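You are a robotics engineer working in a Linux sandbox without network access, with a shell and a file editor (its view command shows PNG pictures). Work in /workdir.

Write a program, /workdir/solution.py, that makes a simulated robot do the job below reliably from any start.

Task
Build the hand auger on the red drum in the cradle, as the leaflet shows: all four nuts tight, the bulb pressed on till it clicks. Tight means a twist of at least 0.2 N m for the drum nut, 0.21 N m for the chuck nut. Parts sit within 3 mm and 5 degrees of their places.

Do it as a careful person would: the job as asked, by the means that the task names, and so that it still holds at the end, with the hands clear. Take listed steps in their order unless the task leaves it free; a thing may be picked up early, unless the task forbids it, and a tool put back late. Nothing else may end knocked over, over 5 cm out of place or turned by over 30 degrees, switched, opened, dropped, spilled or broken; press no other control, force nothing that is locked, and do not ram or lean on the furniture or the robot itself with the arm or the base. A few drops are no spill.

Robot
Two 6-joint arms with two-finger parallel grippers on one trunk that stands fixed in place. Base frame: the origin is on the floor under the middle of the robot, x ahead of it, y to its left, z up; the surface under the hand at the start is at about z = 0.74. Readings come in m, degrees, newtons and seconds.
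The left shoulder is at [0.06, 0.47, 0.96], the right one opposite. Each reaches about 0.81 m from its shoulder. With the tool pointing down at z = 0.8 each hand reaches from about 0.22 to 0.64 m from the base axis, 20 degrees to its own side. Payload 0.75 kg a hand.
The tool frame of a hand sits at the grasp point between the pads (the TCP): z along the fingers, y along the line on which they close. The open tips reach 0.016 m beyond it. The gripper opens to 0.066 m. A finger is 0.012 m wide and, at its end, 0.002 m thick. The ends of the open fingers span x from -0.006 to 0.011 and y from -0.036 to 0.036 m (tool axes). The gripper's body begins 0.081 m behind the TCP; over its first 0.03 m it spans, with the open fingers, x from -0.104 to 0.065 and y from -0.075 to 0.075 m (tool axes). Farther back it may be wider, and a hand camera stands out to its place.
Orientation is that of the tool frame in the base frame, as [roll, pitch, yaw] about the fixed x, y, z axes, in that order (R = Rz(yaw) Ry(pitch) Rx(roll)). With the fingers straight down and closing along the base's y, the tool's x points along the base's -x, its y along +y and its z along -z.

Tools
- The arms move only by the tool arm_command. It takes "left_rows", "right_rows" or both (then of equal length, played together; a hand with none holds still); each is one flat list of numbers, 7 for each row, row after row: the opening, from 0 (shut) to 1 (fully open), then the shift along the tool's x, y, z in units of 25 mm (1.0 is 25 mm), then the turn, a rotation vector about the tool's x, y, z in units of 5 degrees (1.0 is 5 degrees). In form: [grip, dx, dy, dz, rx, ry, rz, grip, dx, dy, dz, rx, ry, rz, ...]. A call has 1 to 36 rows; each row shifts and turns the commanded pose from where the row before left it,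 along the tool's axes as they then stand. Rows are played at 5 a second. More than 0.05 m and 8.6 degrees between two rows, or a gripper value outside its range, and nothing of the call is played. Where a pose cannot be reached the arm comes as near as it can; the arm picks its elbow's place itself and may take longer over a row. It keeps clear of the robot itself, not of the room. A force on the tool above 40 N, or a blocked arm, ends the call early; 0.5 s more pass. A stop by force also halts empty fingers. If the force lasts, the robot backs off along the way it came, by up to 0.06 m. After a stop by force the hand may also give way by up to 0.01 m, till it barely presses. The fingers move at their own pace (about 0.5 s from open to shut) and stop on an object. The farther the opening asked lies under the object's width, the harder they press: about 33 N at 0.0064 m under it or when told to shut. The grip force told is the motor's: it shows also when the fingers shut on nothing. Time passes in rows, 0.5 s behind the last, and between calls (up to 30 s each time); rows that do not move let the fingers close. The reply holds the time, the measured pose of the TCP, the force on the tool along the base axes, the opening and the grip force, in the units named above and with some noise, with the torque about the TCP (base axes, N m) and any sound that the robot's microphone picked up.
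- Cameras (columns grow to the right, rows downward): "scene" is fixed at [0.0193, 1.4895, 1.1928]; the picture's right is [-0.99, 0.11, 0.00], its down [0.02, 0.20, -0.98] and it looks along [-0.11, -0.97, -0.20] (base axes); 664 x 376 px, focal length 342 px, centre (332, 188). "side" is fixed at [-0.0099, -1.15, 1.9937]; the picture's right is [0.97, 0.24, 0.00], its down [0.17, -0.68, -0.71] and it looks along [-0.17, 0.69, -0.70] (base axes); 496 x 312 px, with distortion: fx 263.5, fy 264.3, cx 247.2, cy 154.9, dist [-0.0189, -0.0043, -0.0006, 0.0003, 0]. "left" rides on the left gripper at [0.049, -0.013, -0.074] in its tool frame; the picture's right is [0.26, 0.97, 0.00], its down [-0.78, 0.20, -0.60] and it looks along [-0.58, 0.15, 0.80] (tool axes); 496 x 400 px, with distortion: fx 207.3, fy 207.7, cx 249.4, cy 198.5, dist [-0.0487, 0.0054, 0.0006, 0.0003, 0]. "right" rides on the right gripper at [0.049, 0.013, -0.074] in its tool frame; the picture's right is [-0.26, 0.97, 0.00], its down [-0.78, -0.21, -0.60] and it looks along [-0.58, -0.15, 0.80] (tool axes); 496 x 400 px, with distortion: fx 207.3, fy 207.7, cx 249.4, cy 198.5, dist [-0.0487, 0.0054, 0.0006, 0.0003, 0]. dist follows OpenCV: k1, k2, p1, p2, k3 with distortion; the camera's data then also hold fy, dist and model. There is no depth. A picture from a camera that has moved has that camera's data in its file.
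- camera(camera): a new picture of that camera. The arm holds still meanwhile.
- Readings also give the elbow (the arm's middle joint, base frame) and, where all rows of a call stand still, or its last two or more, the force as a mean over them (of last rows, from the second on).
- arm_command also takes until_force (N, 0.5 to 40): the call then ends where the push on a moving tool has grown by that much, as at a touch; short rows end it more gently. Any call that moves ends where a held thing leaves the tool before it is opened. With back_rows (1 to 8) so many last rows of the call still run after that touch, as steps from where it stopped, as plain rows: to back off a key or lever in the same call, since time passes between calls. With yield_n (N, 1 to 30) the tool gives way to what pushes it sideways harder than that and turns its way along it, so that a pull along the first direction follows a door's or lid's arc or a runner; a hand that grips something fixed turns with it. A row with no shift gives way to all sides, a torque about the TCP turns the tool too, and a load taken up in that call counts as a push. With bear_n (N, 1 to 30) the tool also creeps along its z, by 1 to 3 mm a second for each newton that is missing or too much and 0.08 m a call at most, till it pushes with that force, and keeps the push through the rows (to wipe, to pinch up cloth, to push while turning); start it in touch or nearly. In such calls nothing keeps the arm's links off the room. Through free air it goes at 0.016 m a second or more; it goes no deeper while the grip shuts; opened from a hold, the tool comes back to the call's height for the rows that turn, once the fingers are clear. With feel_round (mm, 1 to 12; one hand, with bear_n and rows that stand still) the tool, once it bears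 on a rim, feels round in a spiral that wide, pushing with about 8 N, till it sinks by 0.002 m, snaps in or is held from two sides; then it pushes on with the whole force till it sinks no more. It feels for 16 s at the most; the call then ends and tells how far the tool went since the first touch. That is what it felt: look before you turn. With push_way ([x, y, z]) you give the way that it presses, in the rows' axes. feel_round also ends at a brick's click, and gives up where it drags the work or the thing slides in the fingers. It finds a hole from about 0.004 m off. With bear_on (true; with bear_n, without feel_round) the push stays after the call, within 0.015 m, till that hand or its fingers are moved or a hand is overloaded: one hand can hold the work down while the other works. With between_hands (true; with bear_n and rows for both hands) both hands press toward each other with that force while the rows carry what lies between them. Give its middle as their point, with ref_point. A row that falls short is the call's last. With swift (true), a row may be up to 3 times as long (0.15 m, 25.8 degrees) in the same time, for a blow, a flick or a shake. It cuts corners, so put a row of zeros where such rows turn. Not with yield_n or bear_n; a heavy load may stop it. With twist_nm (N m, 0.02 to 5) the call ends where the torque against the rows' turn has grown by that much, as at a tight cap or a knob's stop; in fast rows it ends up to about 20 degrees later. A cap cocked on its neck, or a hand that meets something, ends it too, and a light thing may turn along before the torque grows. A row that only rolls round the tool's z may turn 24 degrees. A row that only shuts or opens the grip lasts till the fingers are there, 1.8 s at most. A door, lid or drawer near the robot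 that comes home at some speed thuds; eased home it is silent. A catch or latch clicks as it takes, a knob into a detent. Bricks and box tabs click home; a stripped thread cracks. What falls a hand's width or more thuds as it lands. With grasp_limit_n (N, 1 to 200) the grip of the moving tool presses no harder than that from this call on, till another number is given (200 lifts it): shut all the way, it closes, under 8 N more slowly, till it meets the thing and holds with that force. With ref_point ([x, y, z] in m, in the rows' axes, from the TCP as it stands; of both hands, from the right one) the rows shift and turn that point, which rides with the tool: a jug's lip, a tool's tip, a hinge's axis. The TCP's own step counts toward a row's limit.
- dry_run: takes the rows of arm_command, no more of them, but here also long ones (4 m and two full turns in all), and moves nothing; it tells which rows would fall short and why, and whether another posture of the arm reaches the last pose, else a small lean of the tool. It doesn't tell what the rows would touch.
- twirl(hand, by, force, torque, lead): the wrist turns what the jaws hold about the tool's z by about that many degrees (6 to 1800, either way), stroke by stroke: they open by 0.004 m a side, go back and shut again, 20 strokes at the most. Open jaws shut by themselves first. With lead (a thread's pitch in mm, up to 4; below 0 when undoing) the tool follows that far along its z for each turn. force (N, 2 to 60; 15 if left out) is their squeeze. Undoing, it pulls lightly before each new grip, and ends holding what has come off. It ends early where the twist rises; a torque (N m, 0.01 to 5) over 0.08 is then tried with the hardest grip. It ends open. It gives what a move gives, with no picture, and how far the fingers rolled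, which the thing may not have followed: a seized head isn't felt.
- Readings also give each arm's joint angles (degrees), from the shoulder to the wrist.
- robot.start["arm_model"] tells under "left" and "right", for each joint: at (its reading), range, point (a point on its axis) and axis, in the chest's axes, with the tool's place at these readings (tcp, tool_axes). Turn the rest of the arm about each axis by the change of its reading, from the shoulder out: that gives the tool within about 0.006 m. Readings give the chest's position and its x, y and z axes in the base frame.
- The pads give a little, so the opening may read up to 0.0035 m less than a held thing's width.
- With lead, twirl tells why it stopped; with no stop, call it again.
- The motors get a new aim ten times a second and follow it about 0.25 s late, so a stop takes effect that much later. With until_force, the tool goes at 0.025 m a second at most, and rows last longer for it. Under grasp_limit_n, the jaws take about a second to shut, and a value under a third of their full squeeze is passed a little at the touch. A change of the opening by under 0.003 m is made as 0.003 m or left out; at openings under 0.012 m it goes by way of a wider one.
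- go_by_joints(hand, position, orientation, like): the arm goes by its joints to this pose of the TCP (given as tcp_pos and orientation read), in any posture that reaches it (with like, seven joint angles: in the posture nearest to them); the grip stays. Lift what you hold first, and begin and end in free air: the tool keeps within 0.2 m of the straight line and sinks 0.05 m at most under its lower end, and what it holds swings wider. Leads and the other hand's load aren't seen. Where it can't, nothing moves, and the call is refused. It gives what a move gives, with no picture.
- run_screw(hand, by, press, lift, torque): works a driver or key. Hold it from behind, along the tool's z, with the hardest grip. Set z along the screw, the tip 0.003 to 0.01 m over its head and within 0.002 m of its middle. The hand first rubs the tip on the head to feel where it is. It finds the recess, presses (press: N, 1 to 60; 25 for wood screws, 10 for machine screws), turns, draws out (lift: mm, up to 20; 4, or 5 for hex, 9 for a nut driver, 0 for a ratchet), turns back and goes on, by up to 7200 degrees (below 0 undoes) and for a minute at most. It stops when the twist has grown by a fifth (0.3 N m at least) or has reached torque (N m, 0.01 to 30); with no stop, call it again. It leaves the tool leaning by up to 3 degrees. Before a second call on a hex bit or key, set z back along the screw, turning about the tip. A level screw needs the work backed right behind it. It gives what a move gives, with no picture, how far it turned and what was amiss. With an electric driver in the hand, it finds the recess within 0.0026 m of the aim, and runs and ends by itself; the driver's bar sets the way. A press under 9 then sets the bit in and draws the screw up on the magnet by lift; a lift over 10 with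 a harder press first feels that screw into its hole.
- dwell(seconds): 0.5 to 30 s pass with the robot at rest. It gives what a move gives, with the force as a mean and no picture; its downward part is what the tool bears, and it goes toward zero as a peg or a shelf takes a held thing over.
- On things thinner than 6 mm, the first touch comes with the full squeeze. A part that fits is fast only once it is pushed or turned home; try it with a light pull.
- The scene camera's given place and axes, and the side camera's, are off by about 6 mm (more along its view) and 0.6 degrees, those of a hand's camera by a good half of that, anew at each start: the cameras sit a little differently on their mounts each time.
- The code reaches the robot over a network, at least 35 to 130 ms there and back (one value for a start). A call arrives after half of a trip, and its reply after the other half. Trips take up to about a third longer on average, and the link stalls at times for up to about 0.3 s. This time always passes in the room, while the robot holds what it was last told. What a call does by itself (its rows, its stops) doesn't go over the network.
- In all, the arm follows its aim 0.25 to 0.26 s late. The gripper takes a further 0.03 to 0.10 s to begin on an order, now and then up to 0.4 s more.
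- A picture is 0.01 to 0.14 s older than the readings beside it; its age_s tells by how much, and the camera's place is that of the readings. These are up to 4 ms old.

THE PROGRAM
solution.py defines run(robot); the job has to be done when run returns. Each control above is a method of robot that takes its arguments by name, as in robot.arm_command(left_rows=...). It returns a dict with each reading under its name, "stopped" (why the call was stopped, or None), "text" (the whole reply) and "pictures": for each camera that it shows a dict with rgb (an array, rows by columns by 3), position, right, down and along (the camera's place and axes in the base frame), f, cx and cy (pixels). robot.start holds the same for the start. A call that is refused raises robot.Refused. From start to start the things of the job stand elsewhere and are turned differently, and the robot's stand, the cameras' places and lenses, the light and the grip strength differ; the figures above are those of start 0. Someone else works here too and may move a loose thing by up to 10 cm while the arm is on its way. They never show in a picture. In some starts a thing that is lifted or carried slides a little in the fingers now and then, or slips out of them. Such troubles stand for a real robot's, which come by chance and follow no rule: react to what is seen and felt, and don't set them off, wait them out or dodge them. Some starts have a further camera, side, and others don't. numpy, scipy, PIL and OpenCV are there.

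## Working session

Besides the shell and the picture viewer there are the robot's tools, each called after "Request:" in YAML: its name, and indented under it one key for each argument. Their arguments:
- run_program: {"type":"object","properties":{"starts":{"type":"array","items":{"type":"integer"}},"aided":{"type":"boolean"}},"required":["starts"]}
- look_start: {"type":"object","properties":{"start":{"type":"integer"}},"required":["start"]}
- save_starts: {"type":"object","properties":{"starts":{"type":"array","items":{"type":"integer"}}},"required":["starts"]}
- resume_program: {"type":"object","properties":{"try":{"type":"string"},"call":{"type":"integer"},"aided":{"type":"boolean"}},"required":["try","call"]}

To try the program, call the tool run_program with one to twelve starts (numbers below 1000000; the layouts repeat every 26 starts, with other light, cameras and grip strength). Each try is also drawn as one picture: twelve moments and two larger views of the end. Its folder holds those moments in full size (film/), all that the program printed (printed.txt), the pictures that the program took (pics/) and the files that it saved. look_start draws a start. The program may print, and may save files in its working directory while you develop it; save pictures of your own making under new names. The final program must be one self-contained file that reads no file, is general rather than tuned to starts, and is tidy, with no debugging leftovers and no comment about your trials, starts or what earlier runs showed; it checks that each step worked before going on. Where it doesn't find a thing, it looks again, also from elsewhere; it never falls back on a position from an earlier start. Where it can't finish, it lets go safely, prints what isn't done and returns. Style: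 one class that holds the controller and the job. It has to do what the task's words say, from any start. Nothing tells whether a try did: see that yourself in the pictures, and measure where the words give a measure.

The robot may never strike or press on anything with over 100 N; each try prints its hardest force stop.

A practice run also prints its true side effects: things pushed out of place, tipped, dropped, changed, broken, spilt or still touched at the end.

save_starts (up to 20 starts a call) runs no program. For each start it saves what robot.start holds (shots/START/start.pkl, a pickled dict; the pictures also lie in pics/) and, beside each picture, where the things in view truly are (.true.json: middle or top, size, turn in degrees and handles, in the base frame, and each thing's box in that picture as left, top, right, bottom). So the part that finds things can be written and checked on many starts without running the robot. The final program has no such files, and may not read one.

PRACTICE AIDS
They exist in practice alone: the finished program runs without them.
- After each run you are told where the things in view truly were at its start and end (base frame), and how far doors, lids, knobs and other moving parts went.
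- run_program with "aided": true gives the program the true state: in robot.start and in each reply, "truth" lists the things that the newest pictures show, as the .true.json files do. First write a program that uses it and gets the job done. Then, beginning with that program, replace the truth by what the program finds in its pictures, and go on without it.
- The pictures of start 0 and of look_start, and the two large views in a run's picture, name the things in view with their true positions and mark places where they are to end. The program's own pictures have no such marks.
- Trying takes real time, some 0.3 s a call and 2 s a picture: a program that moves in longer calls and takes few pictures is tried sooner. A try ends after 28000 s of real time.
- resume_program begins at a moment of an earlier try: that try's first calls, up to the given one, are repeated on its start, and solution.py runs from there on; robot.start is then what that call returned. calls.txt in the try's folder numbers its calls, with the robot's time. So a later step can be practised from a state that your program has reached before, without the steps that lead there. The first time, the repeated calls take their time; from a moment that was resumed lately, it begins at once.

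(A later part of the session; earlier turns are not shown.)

```bash
cd /workdir; cat dev/job_0.py
```

```text
# ---------------------------------------------------------------- the job

OFFSET_SPREAD = np.array([1.5, 1.5, 2, 3, 3, 3, 0.006, 0.006, 0.006, 0.25, 0.25, 0.25])
CLEARLY = 0.48
SEARCH = np.array([(0, 0, 0), (0, 0, 0), (1.2, 0, 0), (-1.2, 0, 0), (0, 0.8, 0), (0, -0.8, 0), (2.3, 0, 0), (-2.3, 0, 0), (0, 0, 0)]) * MM
GAUGING = ([(0, 20, 0), (25, 35, 20), (-25, 35, -20), (0, 5, 0)],
           [(0, 25, 0), (0, 10, 40), (35, 35, 0), (45, 55, 15), (0, 55, 0), (-45, 55, -15), (-35, 35, 0), (0, 15, -45)])


class Trouble(Exception):
    """A step that did not work out."""


class Job:
    """The controller of the two arms and the steps of building the auger."""

    def __init__(self, robot):
        self.robot = robot
        self.arms = [Bag(name=name, side=side, shoulder=np.array([0.06, 0.47 * side, 0.96]), grip=1.0, way=np.zeros(6),
                         offsets=np.zeros(12), held=None, parked=False) for name, side in (('left', 1), ('right', -1))]
        self.parts = [Bag(kind=step.kind, step=step, place=None, seat=None) for step in STEPS]
        self.drum = Bag(kind=DRUM, place=None, seat=np.eye(4))
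        self.sightings, self.decoys, self.table, self.boards, self.thuds = [], [], None, None, 0
        self.clutter = np.minimum(bare_space(), GRID[2] - np.float32(TABLE + COIL.posts[:, 4].max()))
        self.sense(robot.start)
        for arm in self.arms:
            self.reckon(arm)
            arm.mount = inverse(forward(arm, arm.q)) @ make_view(robot.start['pictures'][arm.name]).pose

    # ------------------------------------------------------------ moving

    def sense(self, reply):
        self.reply, self.thuds = reply, self.thuds + ('thud' in reply['text'])
        for arm in self.arms:
            rotation = Rotation.from_euler('xyz', reply[arm.name + '_orientation'], degrees=True).as_matrix()
            arm.q = backward(arm, pose(reply[arm.name + '_tcp_pos'], rotation))
            arm.opening = reply[arm.name + '_opening']

    @staticmethod
    def tool(arm, q=None, offsets=None):
        """Where the tool truly is at some joint readings, by default the present ones."""
        offsets = arm.offsets if offsets is None else offsets
        return pose(offsets[6:9]) @ forward(arm, (arm.q if q is None else q) + offsets[:6])

    def eye(self, arm, q=None, offsets=None):
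        offsets = arm.offsets if offsets is None else offsets
        return self.tool(arm, q, offsets) @ pose(rotation=spin(offsets[9:])) @ arm.mount

    @staticmethod
    def joints(arm, tool, slack=0.005, bend=0.0):
        """The joint readings that put the tool at a pose, or None; it is drawn in by some slack where reach or a least bend demands."""
        inward = unit((arm.shoulder - tool[:3, 3]) * [1, 1, 0])
        for back in slack * np.linspace(0, 1, 15) ** 2:
            q = backward(arm, pose(back * inward - arm.offsets[6:9]) @ tool) - arm.offsets[:6]
            if (LOWEST < q).all() and (q < HIGHEST).all() and q[2] > bend:
                return q
        return None

    @staticmethod
    def lead(arm, q, way, push=0.0):
        """How far the joints' aims must lie beyond their places, against weight and friction and to push with a force."""
        levers = np.degrees(jacobian(arm, q)[:3])
        load = levers.T @ (UP * (arm.held.kind.weight if arm.held else 0) + push)
        return levers[2] * SAG + (load + way * np.maximum(FRICTION + 0.2 * load * np.sign(levers[2]), 0)) / STIFFNESS

    def reckon(self, arm):
        """Finds the joints' aims from the motors' torques, after a call that has moved them by itself."""
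        force, torque = (np.array(self.reply[arm.name + name]) for name in ('_force', '_ft_torque'))
        slope = jacobian(arm, arm.q, (0, 0, -HAND))
        torques = -np.r_[np.degrees(slope[:3, :3]).T @ force, slope[3:, 3:].T @ torque]
        arm.aim = arm.q + np.degrees(jacobian(arm, arm.q)[2]) * SAG + (torques - IDLE_TORQUE) / STIFFNESS
        arm.way = np.zeros(6)

    def play(self, arm, aims, **options):
        """Sends aims for the joints as rows; tells whether all of them were played."""
        rows, last = [], arm.aim
        for aim in aims:
            distance, angle = apart(forward(arm, last), forward(arm, aim))
            stages = np.linspace(last, aim, int(max(distance / 0.04, angle / 7.5)) + 2)
            for a, b in zip(stages, stages[1:]):
                step = inverse(forward(arm, a)) @ forward(arm, b)
                rows.append([arm.grip, *step[:3, 3] / 0.025, *spin_of(step[:3, :3]) / 5])
            last = aim
        arm.aim = last
        for first in range(0, len(rows), 36):
            flat = [float(value) for row in rows[first:first + 36] for value in row]
            self.sense(self.robot.arm_command(**{arm.name + '_rows': flat}, **options))
            if self.reply['stopped']:
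                self.reckon(arm)
            if arm.held and (arm.opening < 0.5 * arm.held.hold.width or 'left the tool' in (self.reply['stopped'] or '')):
                thing, arm.held = arm.held, None
                thing.place = None
                raise Trouble(f'the {thing.kind.name} slipped out of the fingers')
            if self.reply['stopped']:
                return False
        return True

    def drive(self, arm, steps, rest=0, **options):
        """Plays steps of joint readings and pushes; a row before each turning back takes up the big joints' friction."""
        aims, last = [], arm.q
        for q, push in steps:
            if q is None:
                raise Trouble('a way is out of reach')
            if abs(q - last).max() > 1e-6:
                way = np.tanh((q - last) / ONSET)
                if abs(way - arm.way)[1:3].max() > 0.6:
                    aims.append(last + self.lead(arm, last, way, push))
                arm.way = way
            aims.append(q + self.lead(arm, q, arm.way, push))
            last = q
        return self.play(arm, aims + aims[-1:] * rest, **options)

    def follow(self, arm, path, pace=0.03, rest=1, gain=0.7):
        """Leads the arm through joint readings, by pace metres a row at the most."""
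        stages = [arm.q]
        for q in path:
            distance, angle = apart(forward(arm, stages[-1]), forward(arm, q))
            count = int(max(distance / pace, angle / 6.5, abs(q - stages[-1]).max() / 6.5)) + 1
            stages += list(np.linspace(stages[-1], q, count + 1)[1:])
        done = self.drive(arm, [(q, 0.0) for q in stages[1:]], rest)
        if done:
            self.rebase(arm, stages[-1], gain)
        return done

    @staticmethod
    def rebase(arm, q, gain):
        """Puts part of the joints' distance from q down to their aims not being where they were thought to be."""
        arm.aim = arm.aim + gain * (arm.q - q)

    def straight(self, arm, start, end, step=0.02):
        """Joint readings along a straight line of the tool."""
        distance, angle = apart(start, end)
        count = int(max(distance / step, angle / 6)) + 1
        path = [self.joints(arm, between(start, end, (k + 1) / count)) for k in range(count)]
        if any(q is None for q in path):
            raise Trouble('a straight way is out of reach')
        return path

    def line(self, arm, tool, pace=0.02):
        return self.follow(arm, self.straight(arm, self.tool(arm), tool, pace), 1.1 * pace)

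    def lift(self, arm, rise, pace=0.012):
        """Takes the tool straight up, drawn in as far as reach demands."""
        path = [self.joints(arm, pose(UP * z) @ self.tool(arm), 0.05, min(arm.q[2] - 6, 30))
                for z in np.linspace(0, rise, 2 + int(rise / pace))[1:]]
        self.follow(arm, [q for q in path if q is not None], 1.1 * pace)

    def miss(self, arm, tool, point):
        """The shift of a point of the tool, and the turn, that lead to a pose."""
        now = self.tool(arm)
        return np.r_[carry(tool, point) - carry(now, point), spin_of(tool[:3, :3] @ now[:3, :3].T)]

    def trim(self, arm, tool, point, upright=0.3, turning=(0.5, 0.5, 0.5), push=0.0):
        """One fine move toward a pose; the shoulder, whose friction is large, turns back only where it must."""
        weights = np.r_[1 / MM, 1 / MM, upright / MM, turning]
        slope, miss = jacobian(arm, arm.q + arm.offsets[:6], point) * weights[:, None], self.miss(arm, tool, point) * weights
        step, spared = (np.linalg.solve(slope.T @ slope + np.diag(reluctance), slope.T @ miss)
                        for reluctance in ([0.1] * 6, [0.1, 1e6, 0.1, 0.1, 0.1, 0.1]))
        way = np.tanh(step / ONSET)
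        if step[1] * arm.way[1] <= 0 and np.linalg.norm(miss - slope @ spared) < 1:
            step, way = spared, np.tanh(spared / ONSET)
            way[1] = 0.5 * np.sign(arm.way[1])
        q, arm.way = arm.q + step, way
        self.play(arm, [q + self.lead(arm, q, way, push)] * 2)
        return q

    def settle(self, arm, tool, point=PAD, across=0.5 * MM, along=1.5 * MM, tries=5, **options):
        """Corrects the arm in free air till a point of the tool is at its place; tells how far off it is sideways."""
        for attempt in range(tries):
            self.rebase(arm, self.trim(arm, tool, point, 0.7 * across / along, **options), 0.4)
            miss = self.miss(arm, tool, point)
            if np.hypot(*miss[:2]) < across and abs(miss[2]) < along:
                break
        return np.hypot(*miss[:2])

    def set_grip(self, arm, opening, rows=2):
        """Opens or shuts the fingers to a width in metres; with no rows, that happens in the next move."""
        arm.grip = float(np.clip(opening / OPENING, 0, 1))
        self.play(arm, [arm.aim] * rows)

    # ------------------------------------------------------------ keeping clear

    @property
    def things(self):
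        """The drum and the parts whose places are known."""
        return [thing for thing in (self.drum, *self.parts) if thing.place is not None]

    def space(self, but=(), hand=None):
        """A grid of distances from the clutter, from the known things but some, and from a hand."""
        space = self.clutter.copy()
        for thing in self.things:
            if not any(thing is spared for spared in (*but, *(arm.held for arm in self.arms))):
                stamp(space, posts_of(thing.kind, thing.place))
        if hand and not hand.parked:
            stamp(space, [(x, y, radius, 0, z + radius)
                          for (x, y, z), radius in zip(carry(self.tool(hand), HAND_BALLS[:, :3]), HAND_BALLS[:, 3])])
        return space

    def other(self, arm):
        return self.arms[arm.side > 0]

    def room(self, arm, tools, body, space):
        """How clear some points of the tool, and the forearm, are at each of some poses."""
        swings = np.nan_to_num(backward(arm, pose(-arm.offsets[6:9]) @ tools)[:, :2])
        elbows = arm.shoulder + Rotation.from_euler('ZY', swings, degrees=True).apply(UPPER_ARM)
        forearms = np.linspace(elbows, tools[:, :3, 3] - HAND * tools[:, :3, 2], 15, axis=1)
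        return np.minimum(clearance(space, tools, body), gaps(space, forearms).min(1) - FOREARM_RADIUS)

    @staticmethod
    def body(arm):
        """Points on the hand and on what it holds, in the tool's frame."""
        if not arm.held:
            return hand_points(arm.side, max(arm.opening, arm.grip * OPENING))
        return np.vstack([hand_points(arm.side, arm.opening), carry(arm.held.grasp, post_points(arm.held.kind.posts))])

    def leg(self, arm, start, end):
        """Joint readings on the way between two others; on it, the wrist keeps what is held from tipping."""
        path = np.linspace(start, end, 2 + int((abs(end - start) / [2.5, 2.5, 2.5, 5, 5, 6]).max()))
        if arm.held:
            level, ups = path.copy(), unit(np.linspace(self.tool(arm, start)[2, :3], self.tool(arm, end)[2, :3], len(path)))
            for q, up in zip(level[1:-1], ups[1:]):
                _, wrist, _, tool = chain(arm, q + arm.offsets[:6])
                rotation = righting(tool[:3, :3] @ up) @ tool[:3, :3]
                q[3:] = np.clip(backward(arm, pose(wrist + HAND * rotation[:, 2], rotation)) - arm.offsets[:6], LOWEST + 4, HIGHEST - 2)[3:]
            path = level if abs(np.diff(level, axis=0)).max() < 60 else path
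        return list(path[1:])

    def route(self, arm, goal):
        """Joint readings along the lowest clear way to a pose, or along the least tight one."""
        ends, body, space = np.array([self.tool(arm), goal]), self.body(arm), self.space(hand=self.other(arm))
        rooms, best, last = self.room(arm, ends, body, space), (np.inf, None), self.joints(arm, goal)
        for height in np.r_[0, np.arange(ends[:, 2, 3].min() + 0.03, 1.25, 0.03)]:
            corners = [self.joints(arm, pose(UP * (height - end[2, 3])) @ end, 0.2, min(q[2] - 3, 45))
                       for end, q in zip(ends, (arm.q, last)) if end[2, 3] < height]
            corners = [arm.q] + [q for q in corners if q is not None] + [last]
            path = [q for a, b in zip(corners, corners[1:]) for q in self.leg(arm, a, b)]
            tools = np.array([self.tool(arm, q) for q in path])
            away = tools[:, None, :3, 3] - ends[:, :3, 3]
            need = np.minimum((rooms - MM + 0.2 * np.linalg.norm(away, axis=2)).min(1), 0.025)
            floor = np.minimum(TABLE - 0.02 + 1.5 * np.linalg.norm(away[..., :2], axis=2).min(1), 0.83)
            lowest = (tools[:, 2, :3] @ body.T).min(1) + tools[:, 2, 3]
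            short = np.maximum(need - self.room(arm, tools, body, space), floor - lowest).max()
            if short < best[0]:
                best = short, path if arm.held else corners[1:]
            if short <= 0:
                break
        return best[1]

    def travel(self, arm, goal, pace=0.035, alone=True):
        """Takes the tool to a pose; unless it is to stay, the other arm first gets out of the way."""
        if self.joints(arm, goal) is None:
            raise Trouble('a place is out of reach')
        if alone:
            self.park(self.other(arm))
        arm.parked = False
        for slower in (1, 1.5, 2, 2, 3, 3):
            if self.follow(arm, self.route(arm, goal), pace / slower) and apart(self.tool(arm), goal)[0] < 0.02:
                return
        raise Trouble('the arm does not get where it should')

    def park(self, arm):
        if not arm.parked:
            self.travel(arm, pose([0.3, 0.47 * arm.side, 1.05], attitude(0, 0)), alone=False)
            arm.parked = True

    # ------------------------------------------------------------ looking

    def look(self, arm):
        view = make_view(self.robot.camera(camera=arm.name)['pictures'][arm.name])
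        view.arm, view.q, view.opening, view.pose = arm, arm.q, arm.opening, self.eye(arm)
        view.mount = inverse(self.tool(arm)) @ view.pose
        view.screens = list(zip(FINGERS, finger_places(arm.mount, arm.opening)))
        return view

    def gauge_camera(self, arm):
        """Finds how the camera sits on the hand, from the fingers seen against the wall."""
        best = 0.0, arm.mount
        for azimuth, tilt in ((0, 70), (-25, 60), (15, 45)):
            self.travel(arm, pose([0.45, 0.3 * arm.side, 1.1], attitude(azimuth * arm.side, tilt)))
            views = []
            for opening in (OPENING, 0.033, 0.016):
                self.set_grip(arm, opening)
                views.append(self.look(arm))
            self.set_grip(arm, OPENING)
            mount, score = fit_mount(views, arm.mount)
            best = max(best, (score, mount), key=lambda pair: pair[0])
            if score > 0.85:
                break
        arm.mount = best[1]

    def vantage(self, arm, target, swing, tilt, roll, spot, space):
        """A clear tool pose that has a target at a spot of the tool's frame, or farther along the camera's ray through it."""
        rotation, body = attitude(heading(target - arm.shoulder) + swing, tilt, roll), hand_points(arm.side, OPENING)
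        for farther in np.arange(1, 2.5, 0.1):
            tool = pose(target - rotation @ (arm.mount[:3, 3] + farther * (spot - arm.mount[:3, 3])), rotation)
            q = self.joints(arm, tool)
            if q is not None and 28 < q[2] < 135 and self.room(arm, tool[None], body, space)[0] > 0.02:
                return tool
        return None

    def look_from(self, arm, tool):
        """A picture from a pose, with the fingers open."""
        self.set_grip(arm, OPENING, 0)
        self.travel(arm, tool)
        return self.look(arm)

    def sight_drum(self, view, reach, yaws):
        """Adds a view of the drum to the sightings; tells whether it shows the drum well."""
        found = sight(view, DRUM.shape, inverse(self.eye(view.arm, view.q)) @ self.drum.place, reach, yaws)
        if found.score < 0.55:
            return False
        noise = 4 * found.covariance + np.diag(np.array([0.3 * MM] * 3 + [0.1] * 3) ** 2)
        self.sightings.append(Bag(arm=view.arm, q=view.q, place=found.place, weight=np.linalg.inv(np.linalg.cholesky(noise))))
        self.reconcile()
        return True

    def reconcile(self):
        """Finds the joints' offsets and the drum's place that best explain all sightings of the drum."""
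        def misfit(x):
            drum = pose(x[24:27], turn('z', x[27]))
            rows = [x[:24] / np.tile(OFFSET_SPREAD, 2), [(x[26] - RIM) / 0.002]]
            for seen in self.sightings:
                place = inverse(self.eye(seen.arm, seen.q, x[:12] if seen.arm.side > 0 else x[12:24])) @ drum
                change = cv2.Rodrigues(place[:3, :3] @ seen.place[:3, :3].T)[0].ravel()
                rows.append(seen.weight @ np.r_[(place - seen.place)[:3, 3], np.degrees(change)])
            return np.concatenate(rows)

        start = np.r_[self.arms[0].offsets, self.arms[1].offsets, self.drum.place[:3, 3], heading(self.drum.place[:3, 0])]
        scale = np.r_[OFFSET_SPREAD, OFFSET_SPREAD, 0.006, 0.006, 0.006, 2]
        x = least_squares(misfit, start, x_scale=scale, loss='soft_l1', f_scale=2, max_nfev=8).x
        self.arms[0].offsets, self.arms[1].offsets, self.drum.place = x[:12], x[12:24], pose(x[24:27], turn('z', x[27]))

    def gauge_arm(self, arm, ways):
        """Looks at the drum in some ways (swing, tilt, roll), to learn how the arm's readings are off."""
        space = self.space()
        for way in ways:
            tools = (self.vantage(arm, self.drum.place[:3, 3], *way, np.array([x, 0, 0.14]), space) for x in (0.005, -0.045, -0.1))
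            tool = next((tool for tool in tools if tool is not None), None)
            if tool is not None:
                rough = sum(seen.arm is arm for seen in self.sightings) < 3
                self.sight_drum(self.look_from(arm, tool), 40 if rough else 15, range(-12, 13, 4) if rough else (-4, 0, 4))
```

```bash
cd /workdir; cat dev/job_1.py
```

```text
    # ------------------------------------------------------------ choosing grasps

    def stance(self, arm, paths, opening, space, tips=0.5 * MM, weight=0.0, push=0.0):
        """The cost of taking the tool through each of some rows of poses; it is endless where that cannot be done."""
        tools, points = paths.reshape(-1, 4, 4), hand_points(arm.side, opening)
        strains = strain(backward(arm, pose(-arm.offsets[6:9]) @ tools) - arm.offsets[:6], weight, push)
        costs, tip = strains.reshape(paths.shape[:2]).max(1), points[:, 2] >= -0.005
        for part, least, enough, price in ((points[~tip][::30], 2.5 * MM, 0, 0), (points[tip], tips, 0.004, 100),
                                           (points[~tip], 2.5 * MM, 0.014, 130)):
            some = np.flatnonzero(costs < np.inf)
            if len(some):
                room = self.room(arm, paths[some].reshape(-1, 4, 4), part, space).reshape(len(some), -1).min(1)
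                costs[some] += np.where(room < least, np.inf, price * np.maximum(enough - room, 0))
        return costs

    def grasp_costs(self, arm, way, places, wanted, space, margin=MARGIN):
        """The cost of each wanted grasp, by tilt and azimuth in the part's frame, for holding a part at all of some places."""
        wanted = wanted & way.clear & (abs((places[0] @ way.tools)[..., 2, 1]) < 0.2)
        costs = np.full(wanted.shape, np.inf)
        costs[wanted] = self.stance(arm, np.array(places) @ way.tools[wanted][:, None], way.width + margin, space, weight=way.weight)
        return costs

    def table_costs(self, way, place, wanted, space):
        """The grasp costs of both arms for a part on the table."""
        places = [pose(UP * rise) @ place for rise in (0, HOVER / 2, HOVER)]
        return np.array([self.grasp_costs(arm, way, places, mask, space) for arm, mask in zip(self.arms, wanted)])

    def best_move(self, thing, way, starts, ends, target):
        """The cheapest arm and grasp for taking a part to a target, given the grasp costs at both ends."""
        later = (ends[:, :, None, :] + target.spin_cost(AZIMUTHS[None, :] - AZIMUTHS[:, None])).min(3)
        costs = starts + later + abs(TILTS - thing.kind.tilt)[:, None] / 30
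        side, i, k = np.unravel_index(costs.argmin(), costs.shape)
        return Bag(cost=costs.min(), arm=self.arms[side], way=way, grasp=way.tools[i, k], target=target)

    def plan(self, thing, goal, direct=True):
        """The best next move that takes a part toward a goal: straight there, or to a better place on the table."""
        holds, space = thing.kind.holds, self.space([thing])
        ends = np.array([self.grasp_costs(arm, holds[0], goal.places, USUAL[0], space, 0.004) for arm in self.arms])
        for graze in (0, 0.002):
            starts = [self.table_costs(way, thing.place, [True, True], space + np.float32(graze)) for way in holds]
            if np.min(starts) < np.inf:
                break
        best = self.best_move(thing, holds[0], starts[0], ends if direct else ends + np.inf, goal)
        for place in self.resting_places(thing, space) if best.cost > 4.5 and np.min(starts) < np.inf else ():
            rest = self.goal(thing, place, 0.0, HOVER)
            onward = self.best_move(thing, holds[0], self.table_costs(holds[0], place, USUAL | (not upright(place)), space), ends, goal)
            for way, start in zip(holds, starts):
                wanted = (start < np.inf).any(2, keepdims=True)
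                move = self.best_move(thing, way, start, self.table_costs(way, place, wanted, space), rest)
                move.cost += min(onward.cost, 30) + 2 + (way is not holds[0]) + bool(way.aside)
                best = min(best, move, key=lambda option: option.cost)
            if best.cost < np.min(starts) + 5.5:
                break
        if best.cost == np.inf:
            raise Trouble(f'there is no way to grip the {thing.kind.name}')
        return best

    @staticmethod
    def goal(thing, place, low, high):
        """A place for a part, reached from between two heights above it, with the cost of its being turned there."""
        period = (thing.kind.period or 5) if upright(place) else 360
        return Bag(place=place, places=[pose(UP * rise) @ place for rise in (low, high)],
                   spin_cost=lambda turned: np.where(abs(wrap(turned, period)) < 2.5, 0.0, np.inf))

    def resting_places(self, thing, space):
        """Clear places on the table where both hands get at a part, the best first."""
        radius = thing.kind.posts[0, 2]
        inland = (distance_transform_edt(self.table) * GRID_STEP > radius + 0.03) & (SPOTS[..., 0] > 0.28)
        spots = SPOTS[::5, ::5][inland[::5, ::5]] + UP * TABLE
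        room = gaps(space, spots) - radius
        far = np.max([np.linalg.norm((spots - arm.shoulder)[:, :2], axis=1) for arm in self.arms], 0)
        chosen = []
        for k in np.argsort(10 * np.maximum(far, 0.52) - 30 * room):
            if room[k] > 0.022 and far[k] < 0.75 and len(chosen) < 4 and all(np.linalg.norm(spots[k] - other) > 0.05 for other in chosen):
                chosen.append(spots[k])
        yaws = (-60, 120, -30, 150, 60, -120, 0, 180, 90, -90) if thing.kind.period == 360 else (0,)
        places = [pose(spot, turn('z', yaw)) for spot in chosen for yaw in yaws]
        if not upright(thing.place):
            places += [pose(spot + UP * radius, turn('z', yaw) @ turn('y', 90)) for spot in chosen[:2] for yaw in (140, -40, -140)]
        return [place for place in places if gaps(space, carry(place, post_points(thing.kind.posts))).min() > 0.011]

    # ------------------------------------------------------------ handling parts

    @staticmethod
    def confirm(thing, views, reach, least):
        """Fits a part's place to the views of the hand that is about to grip it; tells whether the last one shows it there."""
        found = refine(thing.kind, thing.place, views, reach)
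        if found.scores[-1] > least:
            thing.place = found.place
        return found.scores[-1] > least

    @staticmethod
    def regrasped(thing, change):
        """The motion, in the tool's frame, of a held part that shifts and turns between the pads."""
        pivot = pose(thing.hold.pad)
        return nudged(pivot, change) @ inverse(pivot)

    @staticmethod
    def slip(thing, one, other):
        """How far two grasps of a part differ; a degree counts as half a millimetre."""
        return np.linalg.norm(carry(other @ inverse(one), thing.hold.pad) - thing.hold.pad) + apart(one, other)[1] * 0.5 * MM

    def fit_grasp(self, arm, shots):
        """Fits how the held part sits in the fingers, also where it has slid, swung or spun in them; tells how far it has.

        Each shot is a view, the tool's pose in its camera's frame, and what else may hide the part there.
        """
        thing, down = arm.held, -self.tool(arm)[2, :3] * [1, 0, 1]

        def items(grasp):
            return [(view, thing.kind.shape, eye @ grasp, screens) for view, eye, screens in shots]

        def promise(grasp):
            return np.mean([edge_score(item[0], contour(*item, 4)) for item in items(grasp)]) - 5 * self.slip(thing, thing.taken, grasp)

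        def fitted(grasp):
            found = fit(lambda x: items(self.regrasped(thing, x) @ grasp),
                        [1.5 * MM, 0.5 * MM, 1.5 * MM, 0.7, 1.5, 0.7], (5, 4, 3, 2, 1.5, 1.5))
            grasp = self.regrasped(thing, found.x) @ grasp
            return Bag(score=max(found.scores), grasp=grasp, merit=found.score - 5 * self.slip(thing, thing.taken, grasp))

        def bettered(best, guesses, gain):
            other = max(map(fitted, sorted(guesses, key=promise)[-3:]), key=lambda found: found.merit)
            return other if other.merit > best.merit + gain and other.score > CLEARLY else best

        best = fitted(thing.grasp)
        if best.score < 0.75 and not thing.kind.period:
            best = bettered(best, [self.regrasped(thing, np.r_[0, 0, 0, tip * np.cross(down, [0, 1, 0]) + [0, swing, 0]]) @ best.grasp
                                   for tip, swing in product(range(-16, 17, 4), range(-12, 13, 4))], 0.1)
        if best.score < 0.7:
            best = bettered(best, [self.regrasped(thing, np.r_[down * slide * MM, 0, swing, 0]) @ thing.grasp
                                   for slide, swing in product(range(-20, 21, 2), range(-24, 25, 4))], 0.08)
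        if thing.kind.period:
            best = bettered(best, [best.grasp @ pose(rotation=turn('z', yaw)) for yaw in np.arange(-15, 16, 1.5)], 0.01)
        moved, thing.grasp, thing.score = self.slip(thing, thing.grasp, best.grasp), best.grasp, best.score
        return moved

    def gauge_grasp(self, arm):
        view = self.look(arm)
        return self.fit_grasp(arm, [(view, inverse(view.mount), view.screens)])

    def pick(self, thing, move, least):
        """Grips a part and lifts it; tells whether it was still where it had been seen, by some least score of its edges."""
        arm, way, grasp = move.arm, move.way, move.grasp
        self.park(self.other(arm))
        self.set_grip(arm, way.width + MARGIN, 0)
        self.travel(arm, pose(UP * HOVER) @ thing.place @ grasp)
        views = [self.look(arm)]
        if not self.confirm(thing, views, 0.007, least):
            return False
        self.line(arm, pose(UP * (0.008 if way.aside else 0.004)) @ thing.place @ grasp, 0.01)
        views.append(self.look(arm))
        if not self.confirm(thing, views, 0.003, least):
            self.lift(arm, HOVER)
            return False
        self.settle(arm, thing.place @ grasp, way.pad, MM, MM, 4)
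        thing.hold, thing.grasp = way, inverse(self.tool(arm)) @ thing.place
        thing.grasp[1, 3] -= carry(thing.grasp @ grasp, way.pad)[1]
        thing.taken = thing.grasp
        self.set_grip(arm, 0, 4)
        if abs(arm.opening - way.width + MM) < 0.004:
            arm.held = thing
        else:
            self.set_grip(arm, way.width + MARGIN)
        self.lift(arm, 0.03, 0.008)
        if arm.held and self.gauge_grasp(arm) > 0.01:
            self.put_back(arm)
        return bool(arm.held)

    def bring(self, arm, goal):
        """Carries the held part to above a goal, turned as suits the arm; tells by how much it is turned."""
        thing, turns = arm.held, pose(rotation=np.array([turn('z', azimuth) for azimuth in AZIMUTHS]))
        for _ in range(3):
            paths = np.array(goal.places) @ (turns @ inverse(thing.grasp))[:, None]
            costs = goal.spin_cost(AZIMUTHS) + self.stance(arm, paths, thing.hold.width + 0.004, self.space(), -2 * MM, thing.kind.weight)
            if costs.min() == np.inf:
                break
            self.travel(arm, paths[costs.argmin(), 1], 0.028)
            if self.gauge_grasp(arm) < 0.005:
                return turns[costs.argmin()]
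        raise Trouble(f'the {thing.kind.name} sits badly in the fingers')

    def lower(self, arm, goal, point, stage=0.015):
        """Lowers the tool upright onto a pose in stages; tells how far above it something stopped it."""
        above = -self.miss(arm, goal, point)[2]
        while above > MM:
            aim = above - stage if above > 1.3 * stage else 0
            path = self.straight(arm, pose(UP * above) @ goal, pose(UP * aim) @ goal, stage / 3)
            self.follow(arm, path, gain=0)
            start, above = above, -self.miss(arm, goal, point)[2]
            if aim == 0 or above - aim > max(4 * MM, 0.4 * (start - aim)):
                break
            self.rebase(arm, path[-1], 0.5)
        return above

    def release(self, arm, place, margin=0.008):
        """Lets go of the held part, which is now at a place, and lifts the hand off it."""
        thing, arm.held = arm.held, None
        thing.place = place
        self.drive(arm, [(arm.q, 0.0)])
        self.set_grip(arm, thing.hold.width + margin)
        self.lift(arm, 0.035)

    def stand(self, arm, place):
        """Lowers the held part onto the table, and lets go of it."""
        for _ in range(3):
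            if self.lower(arm, pose(-UP * 0.007) @ place @ inverse(arm.held.grasp), arm.held.hold.pad, 0.012) < 0.016:
                break
        self.release(arm, place)

    def set_down(self, arm, goal):
        self.stand(arm, goal.place @ self.bring(arm, goal))

    def put_back(self, arm):
        """Stands the held part where it was taken from, or else in another clear place."""
        thing = arm.held
        for place in [thing.place] + self.resting_places(thing, self.space()):
            try:
                return self.set_down(arm, self.goal(thing, place, 0.0, HOVER))
            except Trouble:
                if not arm.held:
                    raise
        place = self.tool(arm) @ thing.grasp
        self.travel(arm, pose(thing.place[:3, 3] + UP * HOVER - place[:3, 3]) @ self.tool(arm), 0.028)
        return self.stand(arm, pose(thing.place[:3, 3], place[:3, :3]))

    def fetch(self, thing, goal, direct=True):
        """Gets a part into the fingers of an arm that can take it to a goal, by way of the table where it must.

        If it is not to go there directly, it is only moved to a better place.
        """
        for attempt in range(7):
            self.find(thing)
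            move = self.plan(thing, goal, direct)
            if self.pick(thing, move, 0.8 * thing.kind.least / (1 + attempt / 3)):
                if move.target is not goal:
                    self.set_down(move.arm, move.target)
                if move.target is goal or not direct:
                    return move.arm
        raise Trouble(f'the {thing.kind.name} could not be picked up')

    def hemmed_in(self, thing, earlier):
        """Whether a part will be hard to grip once some earlier ones are built in."""
        space = self.space([thing, *earlier])
        for part in earlier:
            stamp(space, posts_of(part.kind, self.drum.place @ part.step.seat))
        return self.table_costs(thing.kind.holds[0], thing.place, [True, True], space).min() > 4

    def gather(self):
        """Moves the small parts that will be hard to get at later to better places, as far as that can be done now."""
        loose = [thing for thing in self.parts if thing.seat is None]
        for k, thing in enumerate(loose):
            if thing.kind.bulk < COIL.bulk and thing.place is not None and self.hemmed_in(thing, loose[:k]):
                try:
                    self.fetch(thing, self.target(thing), False)
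                except Trouble:
                    self.recover()
```

```bash
cd /workdir; cat dev/job_2.py
```

```text
    # ------------------------------------------------------------ putting parts on the drum

    def add(self, thing, seat):
        """Counts a part as built in, at a place in the drum's frame."""
        thing.seat, thing.place = seat, self.drum.place @ seat

    def built(self, but):
        """The shape of what has been built, without the coil."""
        return [solid for thing in self.things if thing.seat is not None and thing.kind is not COIL and thing is not but
                for solid in placed(thing.kind.shape, thing.seat)]

    def post_witness(self, arm, target):
        """Brings the other hand's camera to where it sees a point from the side; tells that arm, or None."""
        other, space = self.other(arm), self.space(hand=arm)
        self.set_grip(other, OPENING, 0)
        ahead = heading(self.tool(arm)[:3, 1]) - 90
        for swing in sorted((-30, -15, 0, 15, 30), key=lambda s: abs(wrap(heading(target - other.shoulder) + s - ahead - 90, 180))):
            tool = self.vantage(other, target, swing, 42, 0, np.array([-0.02, 0, 0.085]), space)
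            if tool is not None and np.linalg.norm(tool[:3, 3] - target) < 0.2:
                self.travel(other, tool, alone=False)
                return other
        return None

    def inspect(self, arm, witness=None, part=None):
        """Fits the drum's place as an arm reckons it and the cable's place in the drum.

        With them goes the held part's place in the fingers, or else the seat of a part that has been put on.
        """
        views = [self.look(looker) for looker in (arm, witness) if looker]
        tool, shape, thing, middle = self.tool(arm), self.built(part), arm.held, pose(self.drum.place[:3, 3] + UP * 0.1)
        coil = next((other for other in self.things if other.kind is COIL and other.seat is not None), None)
        fingers = [(FINGERS[k], tool @ pose([0, side * arm.opening / 2, 0])) for k, side in enumerate((1, -1))]

        def layout(x):
            drum, items = nudged(self.drum.place, x), []
            bodies = [(shape, drum)] + ([(CABLE, drum @ pose([*x[6:8], coil.seat[2, 3]]))] if coil else [])
            bodies += [(thing.kind.shape, tool @ self.regrasped(thing, x[8:14]) @ thing.grasp)] if thing else []
            bodies += [(part.kind.shape, drum @ nudged(part.seat, x[8:14]))] if part else []
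            for view in views:
                eye = inverse(view.pose if view.arm is arm else nudged(middle, x[14:]) @ inverse(middle) @ view.pose)
                seen = [(solids, eye @ place) for solids, place in bodies]
                screens = view.screens + [(solids, eye @ place) for solids, place in fingers if view.arm is not arm]
                items += [(view, *body, screens + [other for other in seen if other is not body]) for body in seen]
            return items

        loose = [0.3 * MM, 0.3 * MM, 3 * MM, 0.3, 0.3, 3] if part else [MM, 0.4 * MM, MM, 0.5, 1, 0.5]
        slack = min(CABLE_SLACK.get(other.kind.name, 2 * MM) for other in self.things if other.seat is not None)
        spread = [2 * MM] * 3 + [0.4, 0.4, 2] + [slack] * 2 + loose + [3 * MM] * 3 + [0.5] * 3
        start, found = np.zeros(20), None
        start[6:8] = np.clip(coil.seat[:2, 3], -slack, slack) if coil else 0
        if witness:
            view, solids, place, screens = next(item for item in layout(start) if item[0].arm is witness)
            shift = best_shift(view, contour(view, solids, place, screens, 4), 14)[0]
            start[14:17] = -view.pose[:3, :2] @ shift * place[2, 3] / view.focal[0]
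        for yaw in (0, -2.5, 2.5):
            start[5] = yaw
            result = fit(layout, spread, (7, 5, 3, 2, 1.5, 1.5), start)
            found = result if found is None or result.scores[0] > found.scores[0] else found
            if found.scores[0] > 0.6:
                break
        if thing:
            own = [(item, score) for item, score in zip(layout(found.x), found.scores) if item[1] is thing.kind.shape]
            thing.grasp, thing.score = self.regrasped(thing, found.x[8:14]) @ thing.grasp, max(score for _, score in own)
            if thing.score < 0.6:
                self.fit_grasp(arm, [(view, place @ inverse(thing.grasp), screens) for (view, _, place, screens), _ in own])
        if part:
            self.add(part, nudged(part.seat, found.x[8:14] * [0, 0, 1, 0, 0, 1]))
        if coil:
            self.add(coil, pose([*found.x[6:8], coil.seat[2, 3]]))
        found.site = nudged(self.drum.place, found.x)
        return found

    def on_cable(self, seat):
        """A seat moved sideways onto the cable."""
        coil = next(thing for thing in self.things if thing.kind is COIL)
        return pose([*coil.seat[:2, 3], seat[2, 3]], seat[:3, :3])

    def dock(self, arm, witness, seat, level, depth, cable=False, mouth=0.0, turning=(0.5, 0.5, 0.5)):
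        """Lines the held part up above a level where it meets something, and lowers it past that by some depth.

        The seat is its place in the drum's frame, the level a height above that, and the mouth the height on the part that
        meets the other thing. It tells the tool's pose for the part on its seat.
        """
        thing, site, doubts = arm.held, self.drum.place, 0
        for attempt, offset in enumerate(SEARCH):
            if attempt or -self.miss(arm, site @ seat @ inverse(thing.grasp), PAD)[2] > level + 0.012:
                self.line(arm, pose(UP * (level + 0.006)) @ site @ seat @ inverse(thing.grasp), 0.012)
                if self.gauge_grasp(arm) > 0.003:
                    self.line(arm, pose(UP * (level + 0.006)) @ site @ seat @ inverse(thing.grasp), 0.012)
            grasp, site = thing.grasp, self.inspect(arm, witness).site
            doubts += thing.score < CLEARLY
            if doubts > 1:
                raise Trouble(f'it is not clear how the {thing.kind.name} sits in the fingers')
            if thing.score < CLEARLY or self.slip(thing, grasp, thing.grasp) > 0.004:
                continue
            seat = self.on_cable(seat) if cable else seat
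            goal, point = site @ seat @ inverse(thing.grasp), carry(thing.grasp, UP * mouth)
            goal = pose(turn('z', heading(goal[:3, 1]) - 90) @ offset) @ goal
            self.settle(arm, pose(UP * (level + 0.003)) @ goal, point, 0.4 * MM, turning=turning)
            if self.lower(arm, pose(UP * (level - depth)) @ goal, point, 0.005) < min(depth - 0.004, 0.008):
                return goal
        raise Trouble(f'the {thing.kind.name} does not go on')

    def target(self, thing):
        """The goal of a part on the drum; the pistol grip can be turned there later, but hardly from behind a far drum."""
        goal = self.goal(thing, self.drum.place @ thing.step.seat, thing.step.low, thing.step.high)
        if thing.kind is GRIP:
            far = min(np.hypot(*(self.drum.place[:2, 3] - arm.shoulder[:2])) for arm in self.arms) > 0.545
            goal.spin_cost = lambda turned: abs(wrap(turned)) / 35 + (abs(wrap(turned)) > 2.5) + 5 * far * (wrap(turned) > 32)
        return goal

    def present(self, thing):
        """Fetches a part and holds it above its seat; tells the arm, and the seat turned as the part is."""
        goal = self.target(thing)
        arm = self.fetch(thing, goal)
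        return arm, thing.step.seat @ self.bring(arm, goal)

    def seated(self, thing, seat, slack=0.0025):
        """Looks whether a part sits at a seat or within some slack of it; if so it counts as built in."""
        place = thing.place
        for side in (0, 40):
            self.add(thing, seat)
            if self.view_work(thing, side).scores[-1] > CLEARLY and abs(thing.seat[2, 3] - seat[2, 3]) < slack:
                self.add(thing, pose([*thing.seat[:2, 3], seat[2, 3]], thing.seat[:3, :3] if thing.kind is GRIP else seat[:3, :3]))
                return True
        thing.place, thing.seat = place, None
        return False

    def let_be(self, arm, seat, margin=0.008, slack=0.0025):
        """Lets go of the held part on the drum and checks that it has got to its seat."""
        thing, thuds = arm.held, self.thuds
        self.release(arm, self.drum.place @ seat, margin)
        if self.thuds > thuds or not self.seated(thing, seat, slack):
            thing.place = None
            raise Trouble(f'the {thing.kind.name} does not sit in its place')

    def seat_coil(self, thing):
        arm, seat = self.present(thing)
        tool, foot = self.drum.place @ seat @ inverse(thing.grasp), thing.grasp[:3, 3]
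        for attempt in range(5):
            self.line(arm, pose(UP * 0.03) @ tool, 0.008)
            self.gauge_grasp(arm)
            tool = pose(polar(1.5 * MM * (attempt > 1), 120 * attempt)) @ self.drum.place @ seat @ inverse(thing.grasp)
            self.settle(arm, pose(UP * 0.026) @ tool, foot, 0.7 * MM, 2 * MM)
            if self.lower(arm, pose(-UP * 0.004) @ tool, foot, 0.012) < 0.014:
                return self.let_be(arm, seat, 0.025, 0.004)
        raise Trouble('the coil does not go into the drum')

    def seat_cover(self, thing):
        arm, seat = self.present(thing)
        witness = self.post_witness(arm, self.drum.place[:3, 3] + UP * 0.07)
        tool = self.dock(arm, witness, seat, 0.13, 0.055, True, 0.06)
        self.lower(arm, pose(UP * 0.035) @ tool, thing.grasp[:3, 3])
        tool = self.dock(arm, witness, seat, 0.0205, 0.01, turning=(0.5, 0.5, 1.5))
        if self.lower(arm, pose(-UP * 0.004) @ tool, thing.grasp[:3, 3], 0.008) > 0.007:
            raise Trouble('the cover does not go down onto the drum')
        self.let_be(arm, np.eye(4), 0.012)

    def slide_on(self, thing):
        """Puts a part over the cable and slides it down to its seat."""
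        arm, seat = self.present(thing)
        witness = self.post_witness(arm, self.drum.place[:3, 3] + UP * (thing.step.level - 0.015))
        tool = self.dock(arm, witness, seat, thing.step.level - seat[2, 3], 0.009, thing.kind is COLLET)
        body, space = hand_points(arm.side, thing.kind.width + 0.008), self.space()
        heights = np.arange(0, thing.step.low, 0.002)
        low = next((z for z in heights if clearance(space, pose(UP * z) @ tool[None], body) > 2 * MM), thing.step.low)
        self.lower(arm, pose(UP * (low or -0.004)) @ tool, thing.grasp[:3, 3], 0.012)
        self.let_be(arm, pose(UP * 0.006 * (thing.kind is CHUCK)) @ seat, slack=0.004 if thing.kind is CHUCK else 0.003)

    def plan_swing(self, thing):
        """The arm, the poses of its shut fingers and the angle for the next push on the pistol grip's handle."""
        now, space, best = heading(thing.seat[:3, 0]), self.space([thing]), (np.inf,)
        whole = wrap(HANDLE - now)
        sweeps = set(np.clip(whole, [-100, -40], [100, 40]))
        for back, sweep, radius, arm in product((0.027, 0.048), sweeps, (0.085, 0.105, 0.055), self.arms):
            start, end = np.degrees(np.arcsin(np.array([back, 0.017]) / radius))
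            points = [carry(self.drum.place, polar(radius, now + np.sign(sweep) * angle, thing.seat[2, 3] + 0.0385 - 0.17 * radius))
                      for angle in np.linspace(-start, abs(sweep) - end, 3 + int(abs(sweep) / 5))]
            ahead = heading(self.drum.place[:3, 3] - arm.shoulder)
            for swing, tilt in product(range(-80, 81, 20), (10, 25, 40, 55, 70)):
                path = np.array([hand_at(point, TIP, ahead + swing, tilt) for point in points])
                cost = abs(whole - sweep) / 30 + tilt / 50 + 20 * abs(radius - 0.09) + 200 * (back - 0.027)
                if cost < best[0] and misses(carry(inverse(thing.place) @ path[0], hand_points(arm.side, 0)), GRIP.posts):
                    best = min(best, (cost + self.stance(arm, path[None], 0, space)[0], arm, path, sweep), key=lambda way: way[0])
        if best[0] == np.inf:
            raise Trouble('the handle of the pistol grip is out of reach')
        return best[1:]

    def swing_handle(self, thing):
        """Pushes the pistol grip's handle round with the shut fingers till it points as in the leaflet."""
        for attempt in range(10):
            self.view_work(thing)
            if abs(wrap(HANDLE - heading(thing.seat[:3, 0]))) < 2 + 0.2 * attempt:
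                return
            arm, path, sweep = self.plan_swing(thing)
            self.set_grip(arm, 0, 0)
            self.travel(arm, pose(UP * 0.025) @ path[0])
            self.line(arm, path[0], 0.01)
            self.settle(arm, path[0], TIP, MM, tries=2)
            self.follow(arm, [self.joints(arm, tool) for tool in path[1:]], 0.008)
            self.line(arm, pose(UP * 0.025 + 0.004 * unit((path[-2] - path[-1])[:3, 3])) @ self.tool(arm), 0.012)
            self.add(thing, thing.seat @ pose(rotation=turn('z', sweep)))
        raise Trouble('the pistol grip does not point as in the leaflet')

    def view_work(self, thing, side=0):
        """Looks at a part that has been put on, from ahead or else from some degrees to the side, and fits its seat."""
        arms = sorted(self.arms, key=lambda arm: np.linalg.norm(arm.shoulder - thing.place[:3, 3]) + 0.1 * arm.parked)
        space = self.space()
        for swings, arm, tilt in product(((side, -side, 20, -20), (0, 45, -45, 70, -70)), arms, (35, 50, 20)):
            tools = (self.vantage(arm, thing.place[:3, 3], swing, tilt, 0, np.array([-0.02, 0, 0.1]), space) for swing in swings)
            tool = next((tool for tool in tools if tool is not None), None)
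            if tool is not None:
                self.set_grip(arm, OPENING, 0)
                self.travel(arm, tool)
                return self.inspect(arm, part=thing)
        raise Trouble(f'the {thing.kind.name} cannot be looked at')

    def bear(self, arm, tool, point, forces, give):
        """Pushes down at a pose with growing forces till something snaps; tells whether it did, or None if the tool slid off."""
        q, snapped = self.joints(arm, tool), False
        for force in forces:
            self.drive(arm, [(q, -UP * (force - 2)), (q, -UP * force)], 2)
            miss = self.miss(arm, tool, point)
            snapped = any(sound in self.reply['text'] for sound in ('snap', 'click'))
            if snapped or np.linalg.norm(miss[:3]) > give:
                snapped = snapped or None
                break
        self.drive(arm, [(arm.q, -UP * force * share) for share in (0.6, 0.3, 0)])
        return snapped

    def set_bulb(self, thing):
        """Sets the bulb on the cable's end, and tries with a light push that it is borne there."""
        arm, seat = self.present(thing)
        witness = self.post_witness(arm, self.drum.place[:3, 3] + UP * (CABLE_TOP - 0.02))
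        for _ in range(3):
            tool = self.dock(arm, witness, seat, CABLE_TOP - seat[2, 3], 0.006, True)
            if self.bear(arm, pose(UP * 0.0025) @ tool, thing.grasp[:3, 3], (3, 5), 0.008) is not None:
                return self.let_be(arm, self.on_cable(pose(UP * 0.0025) @ seat), slack=0.006)
            self.line(arm, pose(UP * 0.022) @ tool, 0.008)
            self.gauge_grasp(arm)
        raise Trouble('the bulb does not go onto the cable')

    def press_bulb(self, thing):
        """Pushes on the bulb's top with the shut fingertips till it clicks."""
        if thing.seat is None:
            self.set_bulb(thing)
        top, best = UP * BULB.shape[0].outline[-1, 1], (np.inf,)
        for arm, swing, tilt in product(self.arms, (0, -25, 25), (15, 25, 35, 45, 55)):
            azimuth = heading(thing.place[:3, 3] - arm.shoulder) + swing
            path = np.array([hand_at(carry(thing.place, top) + UP * rise, TIP, azimuth, tilt) for rise in (0, 0.03)])
            cost = self.stance(arm, path[None], 0, self.space([thing]))[0] + tilt / 40 + abs(swing) / 50
            best = min(best, (cost, arm, azimuth, tilt), key=lambda way: way[0])
        if best[0] == np.inf:
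            raise Trouble('the bulb is out of reach')
        _, arm, azimuth, tilt = best
        for _ in range(3):
            self.set_grip(arm, 0.03, 0)
            self.travel(arm, hand_at(carry(thing.place, top) + UP * 0.012, TIP, azimuth, tilt))
            site = self.inspect(arm, self.post_witness(arm, thing.place[:3, 3]), thing).site
            tool = hand_at(carry(site @ thing.seat, top), TIP, azimuth, tilt)
            self.set_grip(arm, 0, 0)
            self.settle(arm, pose(UP * 0.004) @ tool, TIP, 0.7 * MM)
            snapped = self.bear(arm, tool, TIP, range(4, 31, 3), 0.006)
            self.line(arm, pose(UP * 0.025) @ tool, 0.01)
            if snapped:
                return self.add(thing, self.on_cable(thing.step.seat))
            if not self.seated(thing, thing.seat, 0.006):
                thing.place = None
                break
        raise Trouble('the bulb does not click on')
```

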